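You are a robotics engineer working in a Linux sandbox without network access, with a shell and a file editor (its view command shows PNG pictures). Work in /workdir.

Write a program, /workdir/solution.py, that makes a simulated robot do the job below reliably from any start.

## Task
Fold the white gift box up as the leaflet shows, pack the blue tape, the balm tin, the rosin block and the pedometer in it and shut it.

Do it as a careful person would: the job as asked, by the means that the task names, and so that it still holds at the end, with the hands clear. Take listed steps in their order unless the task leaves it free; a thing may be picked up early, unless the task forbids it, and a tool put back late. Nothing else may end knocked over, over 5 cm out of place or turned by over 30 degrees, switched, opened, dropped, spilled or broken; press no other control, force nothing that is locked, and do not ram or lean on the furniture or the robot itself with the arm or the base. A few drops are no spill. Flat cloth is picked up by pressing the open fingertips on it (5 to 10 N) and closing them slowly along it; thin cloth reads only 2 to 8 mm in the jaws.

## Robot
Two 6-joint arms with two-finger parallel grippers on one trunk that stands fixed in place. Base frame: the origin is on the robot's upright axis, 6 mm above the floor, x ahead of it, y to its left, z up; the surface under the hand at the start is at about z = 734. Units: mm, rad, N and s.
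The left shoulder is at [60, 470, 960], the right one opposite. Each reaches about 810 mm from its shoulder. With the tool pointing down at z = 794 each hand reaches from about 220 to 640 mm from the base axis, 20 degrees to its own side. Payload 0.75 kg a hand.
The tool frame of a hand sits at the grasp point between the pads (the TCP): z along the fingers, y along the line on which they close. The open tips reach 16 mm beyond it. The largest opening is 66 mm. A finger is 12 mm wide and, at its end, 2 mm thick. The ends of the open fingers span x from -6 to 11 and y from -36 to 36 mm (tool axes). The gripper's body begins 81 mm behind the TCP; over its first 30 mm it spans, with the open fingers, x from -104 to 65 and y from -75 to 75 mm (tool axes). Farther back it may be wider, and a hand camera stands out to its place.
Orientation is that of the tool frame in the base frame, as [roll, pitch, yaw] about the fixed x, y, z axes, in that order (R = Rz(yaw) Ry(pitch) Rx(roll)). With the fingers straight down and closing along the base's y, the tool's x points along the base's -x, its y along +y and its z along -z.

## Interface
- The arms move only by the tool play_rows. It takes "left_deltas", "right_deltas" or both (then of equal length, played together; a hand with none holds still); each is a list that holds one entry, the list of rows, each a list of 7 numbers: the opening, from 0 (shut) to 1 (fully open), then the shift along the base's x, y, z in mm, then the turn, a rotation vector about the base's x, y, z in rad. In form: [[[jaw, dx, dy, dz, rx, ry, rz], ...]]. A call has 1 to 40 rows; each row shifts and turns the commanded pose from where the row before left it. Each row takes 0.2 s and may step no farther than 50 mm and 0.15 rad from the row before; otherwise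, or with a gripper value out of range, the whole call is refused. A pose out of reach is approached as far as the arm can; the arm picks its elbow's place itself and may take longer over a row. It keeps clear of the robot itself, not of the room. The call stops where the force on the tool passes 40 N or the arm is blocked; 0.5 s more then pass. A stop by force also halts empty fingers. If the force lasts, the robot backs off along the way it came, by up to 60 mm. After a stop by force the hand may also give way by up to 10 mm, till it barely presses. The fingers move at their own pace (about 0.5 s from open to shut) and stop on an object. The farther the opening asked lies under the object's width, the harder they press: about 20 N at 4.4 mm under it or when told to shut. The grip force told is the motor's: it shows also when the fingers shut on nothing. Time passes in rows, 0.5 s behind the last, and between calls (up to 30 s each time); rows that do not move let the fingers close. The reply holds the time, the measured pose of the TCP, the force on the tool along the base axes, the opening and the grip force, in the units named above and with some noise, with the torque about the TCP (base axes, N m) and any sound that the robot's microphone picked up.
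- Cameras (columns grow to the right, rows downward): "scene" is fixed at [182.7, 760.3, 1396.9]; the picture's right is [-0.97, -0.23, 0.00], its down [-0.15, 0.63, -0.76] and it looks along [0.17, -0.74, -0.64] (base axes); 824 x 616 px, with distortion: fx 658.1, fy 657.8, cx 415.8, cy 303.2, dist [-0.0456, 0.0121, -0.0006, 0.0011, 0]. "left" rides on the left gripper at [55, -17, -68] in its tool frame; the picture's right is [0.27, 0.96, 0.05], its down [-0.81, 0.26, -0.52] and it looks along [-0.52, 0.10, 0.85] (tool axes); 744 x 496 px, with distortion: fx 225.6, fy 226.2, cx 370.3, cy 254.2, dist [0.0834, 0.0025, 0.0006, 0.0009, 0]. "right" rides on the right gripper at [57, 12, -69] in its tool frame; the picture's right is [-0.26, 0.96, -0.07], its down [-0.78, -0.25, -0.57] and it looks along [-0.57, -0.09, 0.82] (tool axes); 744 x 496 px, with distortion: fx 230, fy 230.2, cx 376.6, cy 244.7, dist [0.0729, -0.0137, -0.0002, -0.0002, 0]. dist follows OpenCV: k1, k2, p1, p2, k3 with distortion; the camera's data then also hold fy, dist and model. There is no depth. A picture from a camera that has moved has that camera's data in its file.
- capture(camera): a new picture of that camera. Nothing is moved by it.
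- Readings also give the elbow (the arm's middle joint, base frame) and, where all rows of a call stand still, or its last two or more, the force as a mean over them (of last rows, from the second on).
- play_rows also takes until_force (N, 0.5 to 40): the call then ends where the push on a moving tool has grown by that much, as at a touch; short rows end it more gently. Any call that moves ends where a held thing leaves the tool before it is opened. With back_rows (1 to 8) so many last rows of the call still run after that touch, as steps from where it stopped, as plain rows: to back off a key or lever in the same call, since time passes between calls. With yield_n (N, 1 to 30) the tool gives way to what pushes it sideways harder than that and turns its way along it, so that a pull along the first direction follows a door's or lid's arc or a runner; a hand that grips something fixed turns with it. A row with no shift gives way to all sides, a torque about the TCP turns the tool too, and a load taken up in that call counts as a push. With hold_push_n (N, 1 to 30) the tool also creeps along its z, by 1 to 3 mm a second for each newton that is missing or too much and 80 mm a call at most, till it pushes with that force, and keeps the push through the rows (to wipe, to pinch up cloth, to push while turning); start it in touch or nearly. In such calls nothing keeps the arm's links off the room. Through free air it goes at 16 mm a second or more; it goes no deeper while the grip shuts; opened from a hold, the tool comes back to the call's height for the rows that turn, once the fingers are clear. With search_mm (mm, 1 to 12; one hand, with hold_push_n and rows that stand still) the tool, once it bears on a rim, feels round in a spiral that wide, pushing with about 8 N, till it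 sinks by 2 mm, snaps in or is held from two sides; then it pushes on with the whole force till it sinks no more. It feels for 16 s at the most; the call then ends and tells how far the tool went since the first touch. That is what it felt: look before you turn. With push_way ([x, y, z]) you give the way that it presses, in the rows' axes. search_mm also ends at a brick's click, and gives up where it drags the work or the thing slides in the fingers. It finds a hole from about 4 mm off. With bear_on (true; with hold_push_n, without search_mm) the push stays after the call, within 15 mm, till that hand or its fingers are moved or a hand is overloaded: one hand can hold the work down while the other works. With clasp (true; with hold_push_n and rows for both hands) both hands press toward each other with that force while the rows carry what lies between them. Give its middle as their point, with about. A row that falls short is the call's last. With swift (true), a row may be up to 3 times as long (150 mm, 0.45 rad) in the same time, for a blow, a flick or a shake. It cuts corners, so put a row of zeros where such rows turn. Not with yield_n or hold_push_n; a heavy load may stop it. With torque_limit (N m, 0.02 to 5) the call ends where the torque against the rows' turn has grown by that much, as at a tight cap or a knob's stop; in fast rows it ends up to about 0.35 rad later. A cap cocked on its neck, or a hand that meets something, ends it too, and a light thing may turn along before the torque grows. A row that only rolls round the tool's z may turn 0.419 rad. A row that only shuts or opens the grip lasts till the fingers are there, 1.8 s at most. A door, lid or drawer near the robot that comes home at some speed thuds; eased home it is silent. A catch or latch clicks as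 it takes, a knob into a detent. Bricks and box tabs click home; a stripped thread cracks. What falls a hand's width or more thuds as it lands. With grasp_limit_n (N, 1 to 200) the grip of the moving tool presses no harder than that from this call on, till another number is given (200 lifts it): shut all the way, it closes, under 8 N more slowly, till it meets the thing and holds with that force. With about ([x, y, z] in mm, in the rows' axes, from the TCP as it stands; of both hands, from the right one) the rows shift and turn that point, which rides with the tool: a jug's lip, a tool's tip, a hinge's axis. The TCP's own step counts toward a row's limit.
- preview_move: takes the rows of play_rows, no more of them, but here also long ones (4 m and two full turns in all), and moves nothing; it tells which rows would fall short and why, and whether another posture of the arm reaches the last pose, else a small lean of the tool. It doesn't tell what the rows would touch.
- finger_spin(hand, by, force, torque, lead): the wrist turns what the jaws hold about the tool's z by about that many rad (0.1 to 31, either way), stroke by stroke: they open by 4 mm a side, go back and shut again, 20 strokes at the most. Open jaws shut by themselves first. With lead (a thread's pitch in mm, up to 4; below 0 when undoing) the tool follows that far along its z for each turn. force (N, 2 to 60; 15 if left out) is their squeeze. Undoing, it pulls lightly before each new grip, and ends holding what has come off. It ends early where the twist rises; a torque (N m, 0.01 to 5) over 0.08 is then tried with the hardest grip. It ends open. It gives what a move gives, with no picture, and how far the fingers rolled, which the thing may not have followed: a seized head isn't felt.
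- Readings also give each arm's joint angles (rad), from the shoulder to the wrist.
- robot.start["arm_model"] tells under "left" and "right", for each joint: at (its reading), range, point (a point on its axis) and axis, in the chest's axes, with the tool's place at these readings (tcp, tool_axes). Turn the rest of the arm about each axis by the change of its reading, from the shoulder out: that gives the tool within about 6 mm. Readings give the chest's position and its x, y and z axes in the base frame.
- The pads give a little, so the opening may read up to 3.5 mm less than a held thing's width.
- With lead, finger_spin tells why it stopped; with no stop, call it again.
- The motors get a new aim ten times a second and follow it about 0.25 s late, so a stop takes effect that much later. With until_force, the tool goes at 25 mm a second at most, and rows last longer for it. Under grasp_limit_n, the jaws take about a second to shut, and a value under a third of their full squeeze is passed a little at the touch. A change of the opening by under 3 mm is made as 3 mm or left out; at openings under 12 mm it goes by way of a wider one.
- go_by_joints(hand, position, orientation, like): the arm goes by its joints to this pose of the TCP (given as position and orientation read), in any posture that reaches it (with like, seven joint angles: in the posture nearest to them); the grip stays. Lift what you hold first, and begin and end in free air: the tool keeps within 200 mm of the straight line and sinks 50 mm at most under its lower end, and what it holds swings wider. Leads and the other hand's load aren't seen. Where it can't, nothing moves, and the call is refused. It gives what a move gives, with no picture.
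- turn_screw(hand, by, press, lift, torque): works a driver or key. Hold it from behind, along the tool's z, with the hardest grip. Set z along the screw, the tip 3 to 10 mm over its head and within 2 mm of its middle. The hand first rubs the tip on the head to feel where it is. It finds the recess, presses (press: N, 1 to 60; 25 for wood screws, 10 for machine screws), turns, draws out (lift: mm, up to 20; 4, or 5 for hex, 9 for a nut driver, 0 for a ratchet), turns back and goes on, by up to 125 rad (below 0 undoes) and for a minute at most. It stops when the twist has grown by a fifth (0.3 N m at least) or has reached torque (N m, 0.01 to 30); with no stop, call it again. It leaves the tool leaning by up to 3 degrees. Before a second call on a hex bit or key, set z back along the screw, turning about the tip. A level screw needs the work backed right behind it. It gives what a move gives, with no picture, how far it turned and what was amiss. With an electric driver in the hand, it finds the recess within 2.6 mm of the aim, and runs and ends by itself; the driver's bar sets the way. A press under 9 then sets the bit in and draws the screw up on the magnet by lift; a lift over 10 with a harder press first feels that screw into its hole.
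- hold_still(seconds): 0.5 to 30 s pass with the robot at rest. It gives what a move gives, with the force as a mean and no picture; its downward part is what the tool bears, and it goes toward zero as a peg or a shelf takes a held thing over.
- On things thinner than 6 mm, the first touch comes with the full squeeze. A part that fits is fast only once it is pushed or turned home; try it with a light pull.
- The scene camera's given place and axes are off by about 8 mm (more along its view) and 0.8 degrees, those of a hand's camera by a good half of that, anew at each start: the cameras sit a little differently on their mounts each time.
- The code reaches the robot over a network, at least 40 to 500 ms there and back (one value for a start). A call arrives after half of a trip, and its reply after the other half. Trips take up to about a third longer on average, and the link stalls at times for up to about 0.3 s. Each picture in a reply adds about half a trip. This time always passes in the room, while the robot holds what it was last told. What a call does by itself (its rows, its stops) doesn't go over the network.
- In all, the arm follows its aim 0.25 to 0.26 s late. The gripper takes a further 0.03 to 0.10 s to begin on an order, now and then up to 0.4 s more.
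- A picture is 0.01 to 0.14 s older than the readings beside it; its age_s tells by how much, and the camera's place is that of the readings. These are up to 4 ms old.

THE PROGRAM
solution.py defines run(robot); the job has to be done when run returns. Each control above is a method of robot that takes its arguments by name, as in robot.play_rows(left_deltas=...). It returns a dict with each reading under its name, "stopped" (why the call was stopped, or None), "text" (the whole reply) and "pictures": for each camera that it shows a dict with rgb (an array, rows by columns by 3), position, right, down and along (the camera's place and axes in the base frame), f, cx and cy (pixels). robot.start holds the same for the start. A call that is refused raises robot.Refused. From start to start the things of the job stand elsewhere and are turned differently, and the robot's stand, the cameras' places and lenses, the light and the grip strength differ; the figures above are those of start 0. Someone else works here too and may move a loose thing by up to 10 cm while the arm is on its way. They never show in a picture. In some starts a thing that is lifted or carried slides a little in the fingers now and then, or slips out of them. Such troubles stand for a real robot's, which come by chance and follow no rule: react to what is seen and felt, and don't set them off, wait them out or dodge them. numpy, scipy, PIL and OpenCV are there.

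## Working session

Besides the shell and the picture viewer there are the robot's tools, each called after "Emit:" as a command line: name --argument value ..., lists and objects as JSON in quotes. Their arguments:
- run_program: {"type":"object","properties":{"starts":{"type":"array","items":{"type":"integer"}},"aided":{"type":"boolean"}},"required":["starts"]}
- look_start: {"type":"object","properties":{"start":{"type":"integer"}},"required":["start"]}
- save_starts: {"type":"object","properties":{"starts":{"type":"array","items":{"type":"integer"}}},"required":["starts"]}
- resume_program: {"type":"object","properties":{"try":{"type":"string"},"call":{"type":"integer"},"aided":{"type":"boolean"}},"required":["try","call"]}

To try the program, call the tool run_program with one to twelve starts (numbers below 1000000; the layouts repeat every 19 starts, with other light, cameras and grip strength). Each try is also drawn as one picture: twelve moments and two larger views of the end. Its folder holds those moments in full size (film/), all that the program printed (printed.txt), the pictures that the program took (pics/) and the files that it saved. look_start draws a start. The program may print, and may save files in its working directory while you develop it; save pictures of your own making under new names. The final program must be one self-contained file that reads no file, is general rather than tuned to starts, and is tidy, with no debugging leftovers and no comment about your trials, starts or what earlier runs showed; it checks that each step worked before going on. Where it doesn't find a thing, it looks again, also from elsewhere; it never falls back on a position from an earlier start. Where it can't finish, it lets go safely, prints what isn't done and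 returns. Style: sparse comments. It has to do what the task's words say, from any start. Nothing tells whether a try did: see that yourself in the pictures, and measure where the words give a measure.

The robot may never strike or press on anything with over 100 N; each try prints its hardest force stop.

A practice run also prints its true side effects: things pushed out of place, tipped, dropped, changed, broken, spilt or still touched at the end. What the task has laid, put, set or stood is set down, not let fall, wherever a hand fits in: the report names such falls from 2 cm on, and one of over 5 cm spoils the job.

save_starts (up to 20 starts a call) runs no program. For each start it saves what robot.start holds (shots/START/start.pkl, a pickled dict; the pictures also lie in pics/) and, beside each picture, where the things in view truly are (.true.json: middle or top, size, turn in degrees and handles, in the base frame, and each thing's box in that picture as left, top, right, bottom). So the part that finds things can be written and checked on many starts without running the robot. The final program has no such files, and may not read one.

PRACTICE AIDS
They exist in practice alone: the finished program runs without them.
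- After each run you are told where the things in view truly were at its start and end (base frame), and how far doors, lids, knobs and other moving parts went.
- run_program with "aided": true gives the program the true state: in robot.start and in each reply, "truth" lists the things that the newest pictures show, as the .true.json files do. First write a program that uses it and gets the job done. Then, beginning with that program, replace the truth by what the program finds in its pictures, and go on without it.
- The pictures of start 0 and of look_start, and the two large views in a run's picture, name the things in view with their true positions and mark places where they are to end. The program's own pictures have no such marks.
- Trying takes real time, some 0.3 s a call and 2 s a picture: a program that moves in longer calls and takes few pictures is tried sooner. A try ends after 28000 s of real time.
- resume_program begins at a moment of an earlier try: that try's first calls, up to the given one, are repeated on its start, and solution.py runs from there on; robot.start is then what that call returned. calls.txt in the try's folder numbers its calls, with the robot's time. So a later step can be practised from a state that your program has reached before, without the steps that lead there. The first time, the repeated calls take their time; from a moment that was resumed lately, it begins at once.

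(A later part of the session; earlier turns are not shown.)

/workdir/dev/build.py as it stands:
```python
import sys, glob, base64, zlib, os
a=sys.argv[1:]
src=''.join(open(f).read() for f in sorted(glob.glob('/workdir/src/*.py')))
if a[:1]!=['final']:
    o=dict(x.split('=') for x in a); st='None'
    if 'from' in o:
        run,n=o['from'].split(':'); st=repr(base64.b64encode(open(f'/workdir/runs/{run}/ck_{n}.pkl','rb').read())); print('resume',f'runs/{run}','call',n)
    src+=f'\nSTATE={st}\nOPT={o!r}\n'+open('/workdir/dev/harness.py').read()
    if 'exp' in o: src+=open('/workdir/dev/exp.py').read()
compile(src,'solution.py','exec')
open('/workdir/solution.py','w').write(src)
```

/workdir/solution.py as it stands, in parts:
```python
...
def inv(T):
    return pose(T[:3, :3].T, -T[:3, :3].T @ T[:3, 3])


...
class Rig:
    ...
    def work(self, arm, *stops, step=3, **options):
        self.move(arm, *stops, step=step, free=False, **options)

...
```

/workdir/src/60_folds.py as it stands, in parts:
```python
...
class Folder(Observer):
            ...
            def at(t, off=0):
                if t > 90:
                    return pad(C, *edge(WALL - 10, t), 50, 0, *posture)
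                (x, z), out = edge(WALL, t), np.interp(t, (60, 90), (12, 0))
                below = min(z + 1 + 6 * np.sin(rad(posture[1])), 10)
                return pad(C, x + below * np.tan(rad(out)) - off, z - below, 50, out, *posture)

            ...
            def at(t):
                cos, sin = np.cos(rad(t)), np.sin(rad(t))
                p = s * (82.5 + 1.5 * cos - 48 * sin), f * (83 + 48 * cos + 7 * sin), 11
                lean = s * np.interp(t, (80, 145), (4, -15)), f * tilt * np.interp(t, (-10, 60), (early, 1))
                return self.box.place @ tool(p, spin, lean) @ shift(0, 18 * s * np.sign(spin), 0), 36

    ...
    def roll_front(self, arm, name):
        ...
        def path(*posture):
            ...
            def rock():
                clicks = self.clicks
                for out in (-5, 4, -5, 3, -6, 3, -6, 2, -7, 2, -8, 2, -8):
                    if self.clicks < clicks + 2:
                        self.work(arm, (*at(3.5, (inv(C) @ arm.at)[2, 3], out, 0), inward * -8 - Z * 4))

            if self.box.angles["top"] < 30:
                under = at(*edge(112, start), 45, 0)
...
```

Emit:
resume_program --try "runs/079_start66" --call 381

```text
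start 66: the program ran to its end; ended at 1219 s after 34 calls; force stops 0; side effects: gift tray was pushed out of place; picture: runs/081_start66/film.png
truly, at the start (base frame, mm): white gift box middle [429.0, 254.0, 737.0], turned 0.0 degrees; blue tape middle [442.0, -130.0, 749.0], turned -52.0 degrees; white gift box inside top [429.0, 255.0, 738.0], turned 0.0 degrees; balm tin middle [513.0, -124.0, 749.0], turned 15.0 degrees; rosin block middle [498.0, -207.0, 749.0], turned 172.0 degrees; pedometer middle [568.0, -216.0, 748.0], turned 77.0 degrees; white gift box left front ear middle [324.0, 141.0, 737.0], turned to -0.0 degrees (shut 90.0, open 0.0); white gift box front wall middle [429.0, 143.0, 737.0], turned to -0.0 degrees (shut 90.0, open 0.0); white gift box left side middle [324.0, 254.0, 737.0], turned to 0.0 degrees (shut 90.0, open 0.0); white gift box wall top middle [429.0, 115.0, 737.0], turned to -0.0 degrees (shut 90.0, open 0.0); white gift box inner wall middle [429.0, 88.0, 737.0], turned to 0.0 degrees (shut 90.0, open 0.0); white gift box right front ear middle [535.0, 141.0, 737.0], turned to -0.0 degrees (shut 90.0, open 0.0); white gift box right side middle [535.0, 253.0, 737.0], turned to 0.0 degrees (shut 90.0, open 0.0); white gift box left back ear middle [324.0, 364.0, 737.0], turned to 0.0 degrees (shut 90.0, open 0.0); white gift box back wall middle [429.0, 364.0, 737.0], turned to -0.0 degrees (shut 90.0, open 0.0); white gift box right back ear middle [535.0, 364.0, 737.0], turned to 0.0 degrees (shut 90.0, open 0.0)
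truly, at the end (base frame, mm): white gift box middle [349.0, 84.0, 737.0], turned 7.0 degrees; blue tape middle [335.0, -217.0, 749.0], turned -53.0 degrees; white gift box inside top [349.0, 85.0, 738.0], turned 7.0 degrees; balm tin middle [405.0, -212.0, 749.0], turned 15.0 degrees; rosin block middle [389.0, -296.0, 749.0], turned 171.0 degrees; pedometer middle [458.0, -306.0, 748.0], turned 76.0 degrees; white gift box lid middle [322.0, 298.0, 737.0], turned to 0.0 degrees (shut 90.0, open 0.0); white gift box right back ear middle [421.0, 203.0, 761.0], turned to -10.8 degrees (shut 90.0, open 0.0); white gift box left back ear middle [247.0, 181.0, 761.0], turned to -17.8 degrees (shut 90.0, open 0.0); white gift box right lid wing middle [417.0, 313.0, 737.0], turned to 1.3 degrees (shut 90.0, open 0.0); gift goods tray middle [401.0, -258.0, 740.0], turned -163.0 degrees; white gift box back wall middle [335.0, 194.0, 737.0], turned to -0.0 degrees (shut 90.0, open 0.0); white gift box left lid wing middle [227.0, 289.0, 737.0], turned to 1.3 degrees (shut 90.0, open 0.0); white gift box lid flap middle [309.0, 398.0, 737.0], turned to 0.0 degrees (shut 90.0, open 0.0); white gift box right side middle [430.0, 94.0, 761.0], turned to 89.9 degrees (shut 90.0, open 0.0); white gift box left side middle [268.0, 74.0, 761.0], turned to 89.9 degrees (shut 90.0, open 0.0)
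truly, parts that move: white gift box left front ear turns from 90 (shut) to 0 (open) degrees: -0 at the start, -35.9 to 147.5 on the way, 89.6 at the end; white gift box front wall turns from 90 (shut) to 0 (open) degrees: -0 at the start, -0 to 90.6 on the way, 89.5 at the end; white gift box left side turns from 90 (shut) to 0 (open) degrees: 0 at the start, 0 to 148.5 on the way, 89.9 at the end; white gift box wall top turns from 90 (shut) to 0 (open) degrees: -0 at the start, -0.1 to 97.3 on the way, 80 at the end; white gift box inner wall turns from 90 (shut) to 0 (open) degrees: 0 at the start, 0 to 111.8 on the way, 99 at the end; white gift box right front ear turns from 90 (shut) to 0 (open) degrees: -0 at the start, -24.7 to 144.7 on the way, 89.6 at the end; white gift box right side turns from 90 (shut) to 0 (open) degrees: 0 at the start, 0 to 145 on the way, 89.9 at the end; white gift box left back ear turns from 90 (shut) to 0 (open) degrees: 0 at the start, -35.8 to 0.6 on the way, -17.8 at the end
roll DONE
```

```bash
cd /workdir && cut -c1-200 runs/081_start66/log.txt | tail -18; grep -E "^(39[6-9]|40[01]) " runs/081_start66/calls.txt; python3 dev/build.py from=079_start70:398 to=fold_front
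```

```text
#393         l(2,56,3.1)e(1,1,-0)w0F(-1,-0,-19)24
#394   glance (355,89,8) Ls=89 Rs=87 Lf=86 Rf=84 Lb=-18 Rb=-11 F=21 q 118 52 121
#395         l(3,55,3.1)e(1,1,-0)w0F(-1,-0,-19)25 r(-0,-196,30.0)e(-0,0,-1)w0F(0,-1,2)13
#396         l(3,56,2.9)e(1,3,-0)w0F(-1,-3,-21)24 r(-2,-94,88.5)e(-2,-18,81)w0F(-82,151,-167)15
#397         l(3,56,2.9)e(0,3,-0)w0F(-1,-3,-21)24 r(3,-72,14.4)e(3,4,7)w32F(-1,1,-5)24
#398         l(3,58,2.7)e(1,4,-1)w0F(-1,-5,-22)26 r(5,-78,14.1)e(5,-2,7)w14F(-2,5,-7)27
#399         l(-1,55,3.1)e(-3,1,-0)w0F(1,1,-19)20 r(-4,-86,14.4)e(-4,-3,0)w9F(3,-5,-7)35
#400         l(-2,54,3.1)e(-5,0,-0)w0F(1,3,-18)19 r(-6,-86,13.8)e(-6,-3,-1)w8F(5,-5,-8)35
#401         l(-3,53,3.1)e(-5,0,-0)w0F(1,3,-17)18 r(-7,-87,13.7)e(-7,-4,-0)w9F(6,-6,-7)16
#402         l(-3,53,3.0)e(-5,0,-0)w0F(2,4,-17)21 r(-8,-87,13.1)e(-8,-4,-1)w8F(5,-5,-8)30
#403         l(-3,54,3.0)e(-5,0,-0)w0F(1,3,-17)19 r(-7,-87,13.0)e(-7,-4,-0)w9F(8,-5,-8)21
#403    [ heard: click, click ]
#404         l(-1,55,3.0)e(-4,2,-0)w0F(1,0,-19)23 r(-3,-85,12.5)e(-3,-2,3)w8F(4,2,-5)14
#405         l(-2,55,3.1)e(-4,2,-0)w0F(1,-0,-20)24 r(-0,-83,12.6)e(-0,-0,3)w30F(1,-0,-2)21
#406         l(-2,55,3.1)e(-4,2,-0)w0F(1,-0,-20)24 r(1,-84,75.9)e(1,-0,-1)w30F(-1,1,1)9
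#408         l(3,54,63.1)e(1,0,-0)w0F(-1,-0,0)9
#413 see (351,89,8) Ls=89 Rs=90 Lf=82 Rf=81 Lb=-18 Rb=-11 F=90 T=82 I=97 q 445 198 506
#415 >> DONE
396 1167.8 s play_rows
397 1174.4 s play_rows
398 1176.3 s play_rows
399 1178.3 s play_rows
400 1179.9 s play_rows
401 1181.5 s play_rows
resume runs/079_start70 call 398
```

Emit:
resume_program --try "runs/079_start70" --call 398

```text
start 70: the program ran to its end; ended at 1131 s after 34 calls; force stops 0; side effects: none; picture: runs/082_start70/film.png
truly, at the start (base frame, mm): white gift box middle [374.0, 42.0, 733.0], turned -40.0 degrees; blue tape middle [428.0, -214.0, 746.0], turned 57.0 degrees; white gift box inside top [375.0, 43.0, 735.0], turned -40.0 degrees; balm tin middle [511.0, -215.0, 746.0], turned 97.0 degrees; rosin block middle [507.0, -334.0, 746.0], turned 21.0 degrees; pedometer middle [428.0, -292.0, 745.0], turned -141.0 degrees; gift goods tray middle [471.0, -269.0, 737.0], turned 171.0 degrees; white gift box left side middle [293.0, 109.0, 733.0], turned to 0.0 degrees (shut 90.0, open 0.0); white gift box right front ear middle [383.0, -112.0, 733.0], turned to -0.0 degrees (shut 90.0, open 0.0); white gift box left front ear middle [221.0, 23.0, 733.0], turned to -0.0 degrees (shut 90.0, open 0.0); white gift box front wall middle [303.0, -44.0, 733.0], turned to -0.0 degrees (shut 90.0, open 0.0); white gift box inner wall middle [269.0, -85.0, 733.0], turned to 0.0 degrees (shut 90.0, open 0.0); white gift box wall top middle [286.0, -65.0, 733.0], turned to -0.0 degrees (shut 90.0, open 0.0); white gift box left back ear middle [363.0, 194.0, 733.0], turned to 0.0 degrees (shut 90.0, open 0.0); white gift box back wall middle [445.0, 127.0, 733.0], turned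 to -0.0 degrees (shut 90.0, open 0.0); white gift box right side middle [455.0, -26.0, 733.0], turned to 0.0 degrees (shut 90.0, open 0.0)
truly, at the end (base frame, mm): white gift box middle [384.0, 80.0, 733.0], turned 13.0 degrees; blue tape middle [428.0, -214.0, 746.0], turned 57.0 degrees; white gift box inside top [383.0, 82.0, 735.0], turned 13.0 degrees; balm tin middle [511.0, -215.0, 746.0], turned 97.0 degrees; rosin block middle [507.0, -334.0, 746.0], turned 21.0 degrees; pedometer middle [428.0, -292.0, 745.0], turned -141.0 degrees; white gift box lid middle [335.0, 291.0, 733.0], turned to -0.0 degrees (shut 90.0, open 0.0); white gift box right back ear middle [444.0, 206.0, 757.0], turned to -10.7 degrees (shut 90.0, open 0.0); white gift box left back ear middle [271.0, 166.0, 757.0], turned to -18.7 degrees (shut 90.0, open 0.0); white gift box lid flap middle [313.0, 389.0, 733.0], turned to 0.0 degrees (shut 90.0, open 0.0); white gift box right lid wing middle [428.0, 315.0, 734.0], turned to 1.3 degrees (shut 90.0, open 0.0); white gift box left lid wing middle [241.0, 272.0, 734.0], turned to 1.2 degrees (shut 90.0, open 0.0); white gift box back wall middle [359.0, 188.0, 733.0], turned to -0.0 degrees (shut 90.0, open 0.0); gift goods tray middle [471.0, -269.0, 737.0], turned 171.0 degrees; white gift box right side middle [464.0, 98.0, 757.0], turned to 88.8 degrees (shut 90.0, open 0.0); white gift box left side middle [304.0, 61.0, 757.0], turned to 89.6 degrees (shut 90.0, open 0.0)
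truly, parts that move: white gift box left side turns from 90 (shut) to 0 (open) degrees: 0 at the start, 0 to 148.8 on the way, 89.6 at the end; white gift box right front ear turns from 90 (shut) to 0 (open) degrees: -0 at the start, -24.8 to 147.5 on the way, 89.6 at the end; white gift box left front ear turns from 90 (shut) to 0 (open) degrees: -0 at the start, -37.4 to 147.5 on the way, 89.6 at the end; white gift box front wall turns from 90 (shut) to 0 (open) degrees: -0 at the start, -0 to 90.5 on the way, 89.5 at the end; white gift box inner wall turns from 90 (shut) to 0 (open) degrees: 0 at the start, 0 to 110.8 on the way, 99.2 at the end; white gift box wall top turns from 90 (shut) to 0 (open) degrees: -0 at the start, -0.1 to 97.4 on the way, 79.8 at the end; white gift box left back ear turns from 90 (shut) to 0 (open) degrees: 0 at the start, -37.4 to 0.5 on the way, -18.7 at the end; white gift box back wall turns from 90 (shut) to 0 (open) degrees: -0 at the start, -1.7 to 8.1 on the way, -0 at the end
roll DONE
```

```bash
cd /workdir && cut -c1-200 runs/082_start70/log.txt | tail -18; grep -E "^(41[3-9]) " runs/082_start70/calls.txt
```

```text
#410         l(1,53,3.1)e(-1,-1,-0)w0F(1,5,-17)25
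#411   glance (387,81,13) Ls=89 Rs=86 Lf=86 Rf=86 Lb=-18 Rb=-11 F=20 q 121 48 126
#412         l(-1,53,3.1)e(-1,-1,-0)w0F(1,4,-17)24 r(1,-197,30.1)e(1,-0,-0)w0F(-2,-2,1)13
#413         l(-2,54,3.3)e(-1,0,0)w0F(1,3,-18)25 r(-2,-92,88.8)e(-2,-16,81)w0F(-94,19,-119)16
#414         l(-2,54,3.2)e(-1,1,-0)w0F(2,4,-18)24 r(1,-73,15.1)e(1,3,8)w30F(-0,0,-5)28
#415         l(-2,54,2.9)e(-1,1,-0)w0F(1,3,-18)25 r(2,-76,15.1)e(2,0,8)w21F(1,3,-7)29
#416         l(-6,53,3.2)e(-6,-1,-0)w0F(3,5,-17)20 r(-8,-86,16.3)e(-8,-3,1)w9F(5,-8,-6)35
#417         l(-7,52,2.9)e(-6,-1,-0)w0F(3,6,-16)20 r(-9,-86,15.9)e(-9,-3,-0)w8F(4,-5,-7)31
#418         l(-7,52,2.9)e(-6,-1,-0)w0F(3,6,-16)21 r(-10,-87,15.1)e(-10,-4,-1)w9F(6,-7,-6)21
#419         l(-7,52,2.9)e(-6,-1,-0)w0F(3,6,-16)22 r(-10,-87,15.3)e(-10,-3,0)w8F(5,-6,-8)28
#420         l(-7,52,2.9)e(-6,-1,-0)w0F(4,6,-17)21 r(-10,-87,14.7)e(-10,-4,-1)w9F(6,-8,-6)21
#420    [ heard: click, click ]
#421         l(-6,53,3.0)e(-5,-0,-0)w0F(3,3,-18)24 r(-5,-85,14.5)e(-5,-2,5)w8F(4,1,-5)17
#422         l(-6,53,3.1)e(-5,-0,-0)w0F(3,3,-18)24 r(-2,-84,14.7)e(-2,-1,5)w30F(1,-1,-2)20
#423         l(-6,53,3.1)e(-5,-0,-0)w0F(3,3,-18)24 r(-2,-84,77.1)e(-2,-1,0)w30F(1,-1,0)9
#425         l(-2,52,64.0)e(-1,-1,1)w0F(1,1,-1)9
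#430 see (380,80,13) Ls=90 Rs=89 Lf=85 Rf=84 Lb=-18 Rb=-10 F=90 T=82 I=97 q 684 172 748
#432 >> DONE
413 1084.4 s play_rows
414 1090.4 s play_rows
415 1092.2 s play_rows
416 1094.1 s play_rows
417 1095.5 s play_rows
418 1096.9 s play_rows
419 1098.3 s play_rows
```

```bash
cd /workdir && python3 dev/build.py from=079_start70:424 to=fold_front
```

```text
resume runs/079_start70 call 424
```

Emit:
resume_program --try "runs/079_start70" --call 424 --aided true

```text
start 70: the program ran to its end; ended at 1191 s after 35 calls; force stops 1, the hardest at 40 N; side effects: none; picture: runs/083_start70/film.png
truly, at the start (base frame, mm): white gift box middle [374.0, 42.0, 733.0], turned -40.0 degrees; blue tape middle [428.0, -214.0, 746.0], turned 57.0 degrees; white gift box inside top [375.0, 43.0, 735.0], turned -40.0 degrees; balm tin middle [511.0, -215.0, 746.0], turned 97.0 degrees; rosin block middle [507.0, -334.0, 746.0], turned 21.0 degrees; pedometer middle [428.0, -292.0, 745.0], turned -141.0 degrees; gift goods tray middle [471.0, -269.0, 737.0], turned 171.0 degrees; white gift box left side middle [293.0, 109.0, 733.0], turned to 0.0 degrees (shut 90.0, open 0.0); white gift box right front ear middle [383.0, -112.0, 733.0], turned to -0.0 degrees (shut 90.0, open 0.0); white gift box left front ear middle [221.0, 23.0, 733.0], turned to -0.0 degrees (shut 90.0, open 0.0); white gift box front wall middle [303.0, -44.0, 733.0], turned to -0.0 degrees (shut 90.0, open 0.0); white gift box inner wall middle [269.0, -85.0, 733.0], turned to 0.0 degrees (shut 90.0, open 0.0); white gift box wall top middle [286.0, -65.0, 733.0], turned to -0.0 degrees (shut 90.0, open 0.0); white gift box left back ear middle [363.0, 194.0, 733.0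], turned to 0.0 degrees (shut 90.0, open 0.0); white gift box back wall middle [445.0, 127.0, 733.0], turned to -0.0 degrees (shut 90.0, open 0.0); white gift box right side middle [455.0, -26.0, 733.0], turned to 0.0 degrees (shut 90.0, open 0.0)
truly, at the end (base frame, mm): white gift box middle [383.0, 84.0, 733.0], turned 13.0 degrees; blue tape middle [428.0, -214.0, 746.0], turned 57.0 degrees; white gift box inside top [383.0, 86.0, 735.0], turned 13.0 degrees; balm tin middle [511.0, -215.0, 746.0], turned 97.0 degrees; rosin block middle [507.0, -334.0, 746.0], turned 21.0 degrees; pedometer middle [428.0, -292.0, 745.0], turned -141.0 degrees; white gift box lid middle [333.0, 295.0, 733.0], turned to -0.0 degrees (shut 90.0, open 0.0); white gift box right back ear middle [442.0, 211.0, 757.0], turned to -10.7 degrees (shut 90.0, open 0.0); white gift box left back ear middle [270.0, 169.0, 757.0], turned to -18.7 degrees (shut 90.0, open 0.0); white gift box right lid wing middle [425.0, 320.0, 734.0], turned to 1.3 degrees (shut 90.0, open 0.0); white gift box lid flap middle [310.0, 393.0, 733.0], turned to 0.0 degrees (shut 90.0, open 0.0); white gift box left lid wing middle [239.0, 276.0, 734.0], turned to 1.2 degrees (shut 90.0, open 0.0); white gift box back wall middle [357.0, 192.0, 733.0], turned to -0.0 degrees (shut 90.0, open 0.0); gift goods tray middle [471.0, -269.0, 737.0], turned 171.0 degrees; white gift box right side middle [463.0, 103.0, 757.0], turned to 88.8 degrees (shut 90.0, open 0.0); white gift box left side middle [303.0, 66.0, 757.0], turned to 88.9 degrees (shut 90.0, open 0.0)
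truly, parts that move: white gift box left side turns from 90 (shut) to 0 (open) degrees: 0 at the start, 0 to 90.1 on the way, 88.9 at the end; white gift box right front ear turns from 90 (shut) to 0 (open) degrees: -0 at the start, -0 to 90 on the way, 89.6 at the end; white gift box left front ear turns from 90 (shut) to 0 (open) degrees: -0 at the start, -0 to 90 on the way, 89.6 at the end; white gift box front wall turns from 90 (shut) to 0 (open) degrees: -0 at the start, -0 to 90.5 on the way, 89.5 at the end; white gift box inner wall turns from 90 (shut) to 0 (open) degrees: 0 at the start, 0 to 110.7 on the way, 99.4 at the end; white gift box wall top turns from 90 (shut) to 0 (open) degrees: -0 at the start, -0 to 97.4 on the way, 79.6 at the end; white gift box left back ear turns from 90 (shut) to 0 (open) degrees: 0 at the start, -18.7 to 0 on the way, -18.7 at the end; white gift box back wall turns from 90 (shut) to 0 (open) degrees: -0 at the start, -0 to -0 on the way, -0 at the end
roll DONE
```

```bash
cd /workdir && cut -c1-200 runs/083_start70/log.txt | tail -28; python3 dev/build.py from=079_start66:406 to=fold_front
```

```text
#424 ######## fold_front
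#429 see (384,84,14) Ls=90 Rs=89 Lf=90 Rf=90 Lb=-18 Rb=-11 F=90 T=70 I=108 | err [ 2.2 -1. ] 0.1 Lf-4 Rf-6 T-28 I-63 q 763 174 824
#429 ===== roll_front cost 0.32 | r j1 0.10 room 81 [-90,12] | l j4 0.41 room 73 [(0,60),0,(20,-50)] | apart 24
#431   glance (384,84,14) Ls=90 Rs=89 Lf=90 Rf=90 Lb=-19 Rb=-11 F=90 T=70 I=108 | err [ 2.3 -0.8] 0.2 T-28 I-63 q 330 62 342
#432         l(2,54,14.7)e(1,-1,1)w0F(0,-1,-3)7
#433         l(0,56,12.3)e(-1,1,-1)w0F(-0,-0,1)7
#434         l(1,54,13.3)e(-1,-1,0)w0F(1,2,0)13
#435         l(1,54,3.1)e(-1,-0,-0)w0F(0,1,-18)27
#436         l(0,54,3.1)e(-1,-0,-0)w0F(1,1,-19)25
#437   glance (383,85,14) Ls=90 Rs=89 Lf=90 Rf=90 Lb=-19 Rb=-11 F=90 T=70 I=108 | err [ 3.  -0.6] 0.0 T-28 I-63 q 135 30 151
#438         l(-0,53,3.1)e(-1,0,-0)w0F(0,1,-19)25 r(-3,-76,63.9)e(-1,-1,1)w66F(0,0,-1)15
#439         l(-0,54,3.2)e(-1,0,-0)w0F(0,1,-19)23 r(-2,-76,63.2)e(-0,-1,0)w66F(-1,1,-0)15
#440         l(-0,54,3.2)e(-1,1,-0)w0F(-0,-1,-19)24 r(-0,-73,7.7)e(-0,3,0)w30F(-1,-0,-0)29
#441         l(0,56,3.2)e(-1,3,-0)w0F(-1,-3,-21)24 r(2,-81,7.2)e(2,-5,-0)w9F(-2,5,-2)35
#442         l(-4,54,3.0)e(-5,0,-0)w0F(1,1,-18)21 r(-7,-85,7.5)e(-7,-2,0)w9F(4,-7,-6)17
#443         l(-4,53,3.0)e(-5,0,-0)w0F(1,1,-18)20 r(-7,-85,7.2)e(-7,-2,-0)w8F(5,-5,-8)33
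#444         l(-5,53,2.9)e(-6,0,-0)w0F(1,2,-18)19 r(-8,-86,6.3)e(-8,-3,-1)w9F(6,-7,-7)22
#445         l(-5,53,2.9)e(-6,-0,-0)w0F(2,2,-18)20 r(-8,-85,6.2)e(-8,-2,-0)w8F(6,-4,-9)29
#446         l(-5,53,2.9)e(-6,0,-0)w0F(2,3,-18)20 r(-8,-86,5.8)e(-8,-3,-0)w9F(7,-8,-7)23
#446    [ heard: click, click ]
#447         l(-4,54,2.7)e(-5,1,-1)w0F(1,1,-18)22 r(-5,-85,5.8)e(-5,-1,-3)w8F(3,0,0)22
#448         l(-4,54,2.8)e(-5,1,-0)w0F(1,1,-18)24 r(-2,-85,7.8)e(-2,-2,-2)w30F(1,-0,1)8
#449         l(-4,54,2.8)e(-5,1,-0)w0F(1,1,-18)23 r(2,-83,76.1)e(2,0,-1)w30F(-0,0,0)8
#451         l(-1,51,64.9)e(-2,-2,2)w0F(2,2,-1)9
#457 see (377,85,13) Ls=89 Rs=89 Lf=90 Rf=90 Lb=-18 Rb=-11 F=90 T=80 I=99 | err [ 2.2 -0.4] 0.1 Lf-4 Rf-7 q 700 174 776
#459 >> DONE
resume runs/079_start66 call 406
```

Emit:
resume_program --try "runs/079_start66" --call 406 --aided true

```text
start 66: the program ran to its end; ended at 1287 s after 35 calls; force stops 1, the hardest at 40 N; side effects: gift tray was pushed out of place; picture: runs/084_start66/film.png
truly, at the start (base frame, mm): white gift box middle [429.0, 254.0, 737.0], turned 0.0 degrees; blue tape middle [442.0, -130.0, 749.0], turned -52.0 degrees; white gift box inside top [429.0, 255.0, 738.0], turned 0.0 degrees; balm tin middle [513.0, -124.0, 749.0], turned 15.0 degrees; rosin block middle [498.0, -207.0, 749.0], turned 172.0 degrees; pedometer middle [568.0, -216.0, 748.0], turned 77.0 degrees; white gift box left front ear middle [324.0, 141.0, 737.0], turned to -0.0 degrees (shut 90.0, open 0.0); white gift box front wall middle [429.0, 143.0, 737.0], turned to -0.0 degrees (shut 90.0, open 0.0); white gift box left side middle [324.0, 254.0, 737.0], turned to 0.0 degrees (shut 90.0, open 0.0); white gift box wall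 top middle [429.0, 115.0, 737.0], turned to -0.0 degrees (shut 90.0, open 0.0); white gift box inner wall middle [429.0, 88.0, 737.0], turned to 0.0 degrees (shut 90.0, open 0.0); white gift box right front ear middle [535.0, 141.0, 737.0], turned to -0.0 degrees (shut 90.0, open 0.0); white gift box right side middle [535.0, 253.0, 737.0], turned to 0.0 degrees (shut 90.0, open 0.0); white gift box left back ear middle [324.0, 364.0, 737.0], turned to 0.0 degrees (shut 90.0, open 0.0); white gift box back wall middle [429.0, 364.0, 737.0], turned to -0.0 degrees (shut 90.0, open 0.0); white gift box right back ear middle [535.0, 364.0, 737.0], turned to 0.0 degrees (shut 90.0, open 0.0)
truly, at the end (base frame, mm): white gift box middle [350.0, 93.0, 737.0], turned 9.0 degrees; blue tape middle [335.0, -217.0, 749.0], turned -53.0 degrees; white gift box inside top [350.0, 95.0, 738.0], turned 9.0 degrees; balm tin middle [405.0, -212.0, 749.0], turned 15.0 degrees; rosin block middle [389.0, -296.0, 749.0], turned 171.0 degrees; pedometer middle [458.0, -306.0, 748.0], turned 76.0 degrees; white gift box lid middle [318.0, 307.0, 737.0], turned to -0.0 degrees (shut 90.0, open 0.0); white gift box right back ear middle [420.0, 215.0, 760.0], turned to -10.8 degrees (shut 90.0, open 0.0); white gift box left back ear middle [245.0, 188.0, 760.0], turned to -17.8 degrees (shut 90.0, open 0.0); gift goods tray middle [401.0, -258.0, 740.0], turned -163.0 degrees; white gift box right lid wing middle [412.0, 325.0, 737.0], turned to 1.3 degrees (shut 90.0, open 0.0); white gift box back wall middle [334.0, 203.0, 737.0], turned to 0.0 degrees (shut 90.0, open 0.0); white gift box left lid wing middle [223.0, 296.0, 737.0], turned to 1.2 degrees (shut 90.0, open 0.0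); white gift box lid flap middle [303.0, 407.0, 737.0], turned to 0.0 degrees (shut 90.0, open 0.0); white gift box right side middle [431.0, 106.0, 761.0], turned to 89.1 degrees (shut 90.0, open 0.0); white gift box left side middle [269.0, 81.0, 761.0], turned to 89.3 degrees (shut 90.0, open 0.0)
truly, parts that move: white gift box left front ear turns from 90 (shut) to 0 (open) degrees: -0 at the start, -0 to 89.9 on the way, 89.6 at the end; white gift box front wall turns from 90 (shut) to 0 (open) degrees: -0 at the start, -0 to 90.5 on the way, 89.5 at the end; white gift box left side turns from 90 (shut) to 0 (open) degrees: 0 at the start, 0 to 90.1 on the way, 89.3 at the end; white gift box wall top turns from 90 (shut) to 0 (open) degrees: -0 at the start, -0 to 97.4 on the way, 79.4 at the end; white gift box inner wall turns from 90 (shut) to 0 (open) degrees: 0 at the start, 0 to 111.8 on the way, 99.6 at the end; white gift box right front ear turns from 90 (shut) to 0 (open) degrees: -0 at the start, -0 to 89.9 on the way, 89.6 at the end; white gift box right side turns from 90 (shut) to 0 (open) degrees: 0 at the start, 0 to 90.1 on the way, 89.1 at the end; white gift box left back ear turns from 90 (shut) to 0 (open) degrees: 0 at the start, -17.8 to 0 on the way, -17.8 at the end
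roll DONE
```

```bash
cd /workdir && cut -c1-200 runs/084_start66/log.txt | tail -28
```

```text
#406 ######## fold_front
#411 see (350,101,8) Ls=88 Rs=86 Lf=86 Rf=85 Lb=-18 Rb=-11 F=51 T=52 I=57 | err [ 5.2 -4.4] 0.2 Lf+7 Lb+4 Rb+6 F+8 T+20 I+15 q 388 170 457
#411 ===== roll_front cost 0.25 | r j1 0.13 room 79 [-90,12] | l j4 0.36 room 73 [(0,60),0,(20,-50)] | apart 21
#413   glance (350,101,8) Ls=88 Rs=86 Lf=86 Rf=85 Lb=-18 Rb=-11 F=51 T=52 I=57 | err [ 5.2 -3.5] 0.3 Rf+3 Lb+5 Rb+6 F+7 T+20 I+15 q 210 68 239
#414         l(1,56,11.4)e(-0,2,-2)w0F(-1,-1,2)4
#415         l(3,54,12.8)e(2,-0,-0)w0F(-1,0,1)9
#416         l(1,54,13.4)e(-1,-1,0)w0F(0,1,0)9
#417         l(1,53,3.1)e(-1,-1,-0)w0F(0,5,-16)24
#418         l(1,54,3.1)e(-1,-1,-0)w0F(0,5,-16)25
#419   glance (350,101,8) Ls=88 Rs=86 Lf=86 Rf=85 Lb=-18 Rb=-11 F=51 T=52 I=57 | err [ 4.3 -3.4] 0.2 Rf+3 Lb+5 Rb+6 F+7 T+19 I+15 q 72 20 93
#420         l(2,53,3.1)e(-1,-1,-0)w0F(0,5,-16)24 r(-2,-94,51.4)e(-0,-1,-1)w66F(1,2,-1)14
#421         l(2,53,3.1)e(-1,-1,-0)w0F(1,4,-17)24 r(-3,-69,7.7)e(-3,7,0)w31F(1,-2,-1)24
#422         l(2,55,3.0)e(-1,1,-0)w0F(-0,1,-18)24 r(-1,-74,7.0)e(-1,2,-0)w9F(1,2,-2)34
#423         l(-3,52,3.2)e(-5,-2,-0)w0F(2,8,-15)20 r(-8,-82,7.0)e(-8,1,0)w9F(6,-8,-7)40
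#424         l(-3,52,3.7)e(-5,-2,0)w0F(2,8,-16)2 r(-9,-81,6.8)e(-9,2,-0)w8F(6,-7,-7)18
#426         l(-3,52,3.3)e(-6,-2,0)w0F(2,7,-16)13 r(-9,-82,6.8)e(-9,2,-0)w8F(6,-8,-7)33
#427         l(-3,52,3.3)e(-6,-2,0)w0F(1,5,-16)14 r(-9,-85,6.1)e(-9,-2,-1)w9F(7,-7,-7)18
#428         l(-3,52,3.3)e(-6,-2,0)w0F(1,5,-16)13 r(-9,-84,5.9)e(-9,-1,-0)w8F(7,-6,-8)34
#429         l(-4,52,3.3)e(-6,-2,0)w0F(1,5,-16)12 r(-10,-86,5.5)e(-10,-3,-0)w9F(8,-7,-7)19
#429    [ heard: click, click ]
#430         l(-2,54,3.2)e(-5,0,-0)w0F(1,1,-19)15 r(-4,-84,5.1)e(-4,-1,-4)w8F(3,1,0)20
#431         l(-2,54,3.2)e(-5,0,-0)w0F(1,1,-19)14 r(-1,-82,7.9)e(-1,1,-2)w30F(1,-1,1)25
#432         l(-2,54,3.2)e(-5,0,-0)w0F(1,1,-19)14 r(-1,-84,74.8)e(-1,-1,-2)w30F(1,-1,2)8
#434         l(6,48,71.4)e(4,-6,8)w0F(-0,-3,-9)10
#439 see (348,96,9) Ls=89 Rs=89 Lf=90 Rf=90 Lb=-18 Rb=-11 F=90 T=79 I=100 | err [4.1 2.9] 0.1 Rf-4 T+3 I-3 q 447 194 484
#441 >> DONE
```

```bash
cd /workdir && dev/p <<'E'
sub('src/60_folds.py','''                clicks = self.clicks
                for out in (-5, 4, -5, 3, -6, 3, -6, 2, -7, 2, -8, 2, -8):
                    if self.clicks < clicks + 2:
                        self.work(arm, (*at(3.5, (inv(C) @ arm.at)[2, 3], out, 0), inward * -8 - Z * 4))
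''','''                clicks = self.clicks
                for i, out in enumerate((-5, 4, -5, 3, -6, 3, -6, 2, -7, 2, -8, 2, -8)):
                    if self.clicks < clicks + 2:
                        force = -inward * min(5.5 + 1.5 * i, 8) - Z * 4
                        self.work(arm, (*at(3.5, (inv(C) @ arm.at)[2, 3], out, 0), force))
''')
E
python3 dev/build.py && grep -n "min(5.5" solution.py && df -h /workdir | tail -1 && du -sh runs
```

```text
1570:                        force = -inward * min(5.5 + 1.5 * i, 8) - Z * 4
/dev/vda        252G  9.8G   72G  12% /
8.1G	runs
```

Emit:
run_program --starts '[77,78,80,81,84,86,87,88,90,91,92,94]' --aided true

```text
start 77: the program ran to its end; ended at 1866 s after 716 calls; force stops 0; side effects: none; picture: runs/085_start77/film.png
truly, at the start (base frame, mm): white gift box middle [350.0, 127.0, 744.0], turned -18.0 degrees; blue tape middle [276.0, -252.0, 757.0], turned 101.0 degrees; white gift box inside top [350.0, 129.0, 746.0], turned -18.0 degrees; balm tin middle [327.0, -346.0, 757.0], turned 119.0 degrees; rosin block middle [229.0, -326.0, 757.0], turned 129.0 degrees; pedometer middle [250.0, -395.0, 756.0], turned 13.0 degrees; white gift box wall top middle [307.0, -4.0, 744.0], turned to -0.0 degrees (shut 90.0, open 0.0); white gift box inner wall middle [299.0, -30.0, 744.0], turned to 0.0 degrees (shut 90.0, open 0.0); white gift box front wall middle [316.0, 22.0, 744.0], turned to -0.0 degrees (shut 90.0, open 0.0); white gift box left front ear middle [215.0, 53.0, 744.0], turned to -0.0 degrees (shut 90.0, open 0.0); white gift box right front ear middle [415.0, -12.0, 744.0], turned to -0.0 degrees (shut 90.0, open 0.0); gift goods tray middle [273.0, -331.0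, 748.0], turned 131.0 degrees; white gift box left side middle [249.0, 160.0, 744.0], turned to 0.0 degrees (shut 90.0, open 0.0); white gift box right side middle [450.0, 95.0, 744.0], turned to 0.0 degrees (shut 90.0, open 0.0); white gift box back wall middle [384.0, 233.0, 744.0], turned to -0.0 degrees (shut 90.0, open 0.0); white gift box left back ear middle [283.0, 265.0, 744.0], turned to 0.0 degrees (shut 90.0, open 0.0)
truly, at the end (base frame, mm): white gift box inside top [397.0, 0.0, 746.0], turned 19.0 degrees; gift goods tray middle [273.0, -331.0, 748.0], turned 131.0 degrees; white gift box wall top middle [424.0, -80.0, 793.0], turned to 79.4 degrees (shut 90.0, open 0.0); white gift box back wall middle [369.0, 81.0, 768.0], turned to 87.5 degrees (shut 90.0, open 0.0); white gift box right back ear middle [422.0, 95.0, 768.0], turned to 89.4 degrees (shut 90.0, open 0.0); white gift box front wall middle [426.0, -84.0, 768.0], turned to 89.5 degrees (shut 90.0, open 0.0); white gift box inner wall middle [423.0, -77.0, 770.0], turned to 99.6 degrees (shut 90.0, open 0.0); white gift box lid flap middle [422.0, -72.0, 766.0], turned to 84.9 degrees (shut 90.0, open 0.0); white gift box left side middle [320.0, -28.0, 768.0], turned to 90.1 degrees (shut 90.0, open 0.0); white gift box right front ear middle [474.0, -63.0, 768.0], turned to 89.6 degrees (shut 90.0, open 0.0); white gift box left lid wing middle [323.0, -22.0, 770.0], turned to 89.8 degrees (shut 90.0, open 0.0); white gift box lid middle [395.0, 5.0, 789.0], turned to 94.8 degrees (shut 90.0, open 0.0); white gift box right lid wing middle [469.0, 28.0, 770.0], turned to 87.8 degrees (shut 90.0, open 0.0); white gift box right side middle [474.0, 25.0, 768.0], turned to 89.8 degrees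 (shut 90.0, open 0.0)
truly, parts that move: white gift box wall top turns from 90 (shut) to 0 (open) degrees: -0 at the start, -0.1 to 97.3 on the way, 79.4 at the end; white gift box inner wall turns from 90 (shut) to 0 (open) degrees: 0 at the start, 0 to 111 on the way, 99.6 at the end; white gift box front wall turns from 90 (shut) to 0 (open) degrees: -0 at the start, -0 to 90.6 on the way, 89.5 at the end; white gift box left front ear turns from 90 (shut) to 0 (open) degrees: -0 at the start, -36.8 to 146.1 on the way, 89.6 at the end; white gift box right front ear turns from 90 (shut) to 0 (open) degrees: -0 at the start, -22.6 to 147.8 on the way, 89.6 at the end; white gift box left side turns from 90 (shut) to 0 (open) degrees: 0 at the start, 0 to 148.7 on the way, 90.1 at the end; white gift box right side turns from 90 (shut) to 0 (open) degrees: 0 at the start, 0 to 144.2 on the way, 89.8 at the end; white gift box back wall turns from 90 (shut) to 0 (open) degrees: -0 at the start, -2 to 90.5 on the way, 87.5 at the end
[382,90,8 c2.7] [382,90,8 c2.7] holds holds start start fold fold fold fold strai strai start roll [430,35,9 c3.0] pinch fold fold [432,24,12 c2.1] raise(2.1) [410,25,20 c1.4] pinch bend bend bend trans trans trans trans closi DONE

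start 78: the program ran to its end; ended at 2118 s after 781 calls; force stops 0; side effects: none; picture: runs/085_start78/film.png
truly, at the start (base frame, mm): white gift box middle [428.0, 101.0, 736.0], turned -5.0 degrees; blue tape middle [452.0, -277.0, 749.0], turned -48.0 degrees; white gift box inside top [428.0, 103.0, 738.0], turned -5.0 degrees; balm tin middle [427.0, -180.0, 749.0], turned -120.0 degrees; rosin block middle [375.0, -264.0, 749.0], turned 20.0 degrees; pedometer middle [502.0, -205.0, 748.0], turned 110.0 degrees; white gift box left side middle [323.0, 110.0, 736.0], turned to 0.0 degrees (shut 90.0, open 0.0); white gift box left front ear middle [314.0, -2.0, 736.0], turned to -0.0 degrees (shut 90.0, open 0.0); gift goods tray middle [439.0, -228.0, 740.0], turned -24.0 degrees; white gift box front wall middle [419.0, -9.0, 736.0], turned to -0.0 degrees (shut 90.0, open 0.0); white gift box wall top middle [417.0, -37.0, 736.0], turned to -0.0 degrees (shut 90.0, open 0.0); white gift box inner wall middle [414.0, -64.0, 736.0], turned to 0.0 degrees (shut 90.0, open 0.0); white gift box left back ear middle [332.0, 219.0, 736.0], turned to 0.0 degrees (shut 90.0, open 0.0); white gift box back wall middle [437.0, 212.0, 736.0], turned to -0.0 degrees (shut 90.0, open 0.0); white gift box right side middle [533.0, 93.0, 736.0], turned to 0.0 degrees (shut 90.0, open 0.0); white gift box right front ear middle [524.0, -20.0, 736.0], turned to -0.0 degrees (shut 90.0, open 0.0)
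truly, at the end (base frame, mm): white gift box inside top [406.0, 25.0, 738.0], turned 13.0 degrees; gift goods tray middle [439.0, -228.0, 740.0], turned -24.0 degrees; white gift box back wall middle [386.0, 109.0, 761.0], turned to 87.5 degrees (shut 90.0, open 0.0); white gift box right back ear middle [440.0, 117.0, 761.0], turned to 89.4 degrees (shut 90.0, open 0.0); white gift box wall top middle [426.0, -58.0, 785.0], turned to 79.9 degrees (shut 90.0, open 0.0); white gift box front wall middle [427.0, -61.0, 761.0], turned to 89.5 degrees (shut 90.0, open 0.0); white gift box inner wall middle [425.0, -54.0, 762.0], turned to 99.2 degrees (shut 90.0, open 0.0); white gift box lid middle [405.0, 30.0, 781.0], turned to 94.8 degrees (shut 90.0, open 0.0); white gift box right front ear middle [477.0, -45.0, 761.0], turned to 89.6 degrees (shut 90.0, open 0.0); white gift box right lid wing middle [481.0, 46.0, 762.0], turned to 87.8 degrees (shut 90.0, open 0.0); white gift box left side middle [327.0, 5.0, 761.0], turned to 90.3 degrees (shut 90.0, open 0.0); white gift box right side middle [486.0, 43.0, 761.0], turned to 89.7 degrees (shut 90.0, open 0.0); gift box leaflet middle [694.0, 227.0, 868.0], turned -96.0 degrees
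truly, parts that move: white gift box left side turns from 90 (shut) to 0 (open) degrees: 0 at the start, 0 to 146.5 on the way, 90.3 at the end; white gift box left front ear turns from 90 (shut) to 0 (open) degrees: -0 at the start, -27.9 to 145.4 on the way, 89.6 at the end; white gift box front wall turns from 90 (shut) to 0 (open) degrees: -0 at the start, -0 to 90.5 on the way, 89.5 at the end; white gift box wall top turns from 90 (shut) to 0 (open) degrees: -0 at the start, -0.1 to 97.3 on the way, 79.9 at the end; white gift box inner wall turns from 90 (shut) to 0 (open) degrees: 0 at the start, 0 to 110.5 on the way, 99.2 at the end; white gift box left back ear turns from 90 (shut) to 0 (open) degrees: 0 at the start, -27.9 to 148.4 on the way, 89.4 at the end; white gift box back wall turns from 90 (shut) to 0 (open) degrees: -0 at the start, -2 to 90.5 on the way, 87.5 at the end; white gift box right side turns from 90 (shut) to 0 (open) degrees: 0 at the start, 0 to 145.7 on the way, 89.7 at the end
[382,100,8 c3.4] [382,90,8 c3.1] holds holds start start fold fold fold fold strai strai [382,99,11 c0.4] holds start roll [430,35,9 c3.2] pinch fold fold [427,22,12 c2.2] raise(2.2) [390,45,23 c1.2] pinch bend bend bend trans trans trans trans [406,24,13 c0.7] pinch closi closi DONE

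start 80: the program ran to its end; ended at 2027 s after 786 calls; force stops 0; side effects: none; picture: runs/085_start80/film.png
truly, at the start (base frame, mm): white gift box middle [361.0, 107.0, 751.0], turned 7.0 degrees; blue tape middle [298.0, -297.0, 763.0], turned 178.0 degrees; white gift box inside top [361.0, 109.0, 752.0], turned 7.0 degrees; balm tin middle [317.0, -191.0, 763.0], turned -71.0 degrees; rosin block middle [387.0, -213.0, 763.0], turned -107.0 degrees; pedometer middle [402.0, -285.0, 762.0], turned -56.0 degrees; gift goods tray middle [357.0, -249.0, 754.0], turned -97.0 degrees; white gift box left front ear middle [270.0, -18.0, 751.0], turned to -0.0 degrees (shut 90.0, open 0.0); white gift box left side middle [256.0, 94.0, 751.0], turned to 0.0 degrees (shut 90.0, open 0.0); white gift box front wall middle [375.0, -3.0, 751.0], turned to -0.0 degrees (shut 90.0, open 0.0); white gift box wall top middle [378.0, -30.0, 751.0], turned to -0.0 degrees (shut 90.0, open 0.0); white gift box inner wall middle [382.0, -57.0, 751.0], turned to 0.0 degrees (shut 90.0, open 0.0); white gift box right front ear middle [480.0, 9.0, 751.0], turned to -0.0 degrees (shut 90.0, open 0.0); white gift box left back ear middle [242.0, 203.0, 751.0], turned to 0.0 degrees (shut 90.0, open 0.0); white gift box right side middle [466.0, 120.0, 751.0], turned to 0.0 degrees (shut 90.0, open 0.0); white gift box back wall middle [347.0, 217.0, 751.0], turned to -0.0 degrees (shut 90.0, open 0.0)
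truly, at the end (base frame, mm): white gift box middle [409.0, 15.0, 751.0], turned 12.0 degrees; white gift box inside top [408.0, 17.0, 752.0], turned 12.0 degrees; gift goods tray middle [355.0, -246.0, 754.0], turned -91.0 degrees; white gift box back wall middle [390.0, 101.0, 775.0], turned to 87.5 degrees (shut 90.0, open 0.0); white gift box right back ear middle [444.0, 108.0, 775.0], turned to 89.4 degrees (shut 90.0, open 0.0); white gift box wall top middle [427.0, -67.0, 800.0], turned to 79.7 degrees (shut 90.0, open 0.0); white gift box front wall middle [427.0, -70.0, 775.0], turned to 89.5 degrees (shut 90.0, open 0.0); white gift box inner wall middle [426.0, -63.0, 777.0], turned to 99.3 degrees (shut 90.0, open 0.0); white gift box lid middle [407.0, 22.0, 796.0], turned to 94.8 degrees (shut 90.0, open 0.0); white gift box left lid wing middle [332.0, 3.0, 777.0], turned to 88.4 degrees (shut 90.0, open 0.0); white gift box right front ear middle [478.0, -55.0, 775.0], turned to 89.6 degrees (shut 90.0, open 0.0); white gift box left side middle [329.0, -2.0, 775.0], turned to 90.2 degrees (shut 90.0, open 0.0); white gift box right lid wing middle [484.0, 36.0, 777.0], turned to 87.8 degrees (shut 90.0, open 0.0); white gift box right side middle [489.0, 32.0, 775.0], turned to 89.6 degrees (shut 90.0, open 0.0); gift box leaflet middle [672.0, 163.0, 882.0], turned -107.0 degrees
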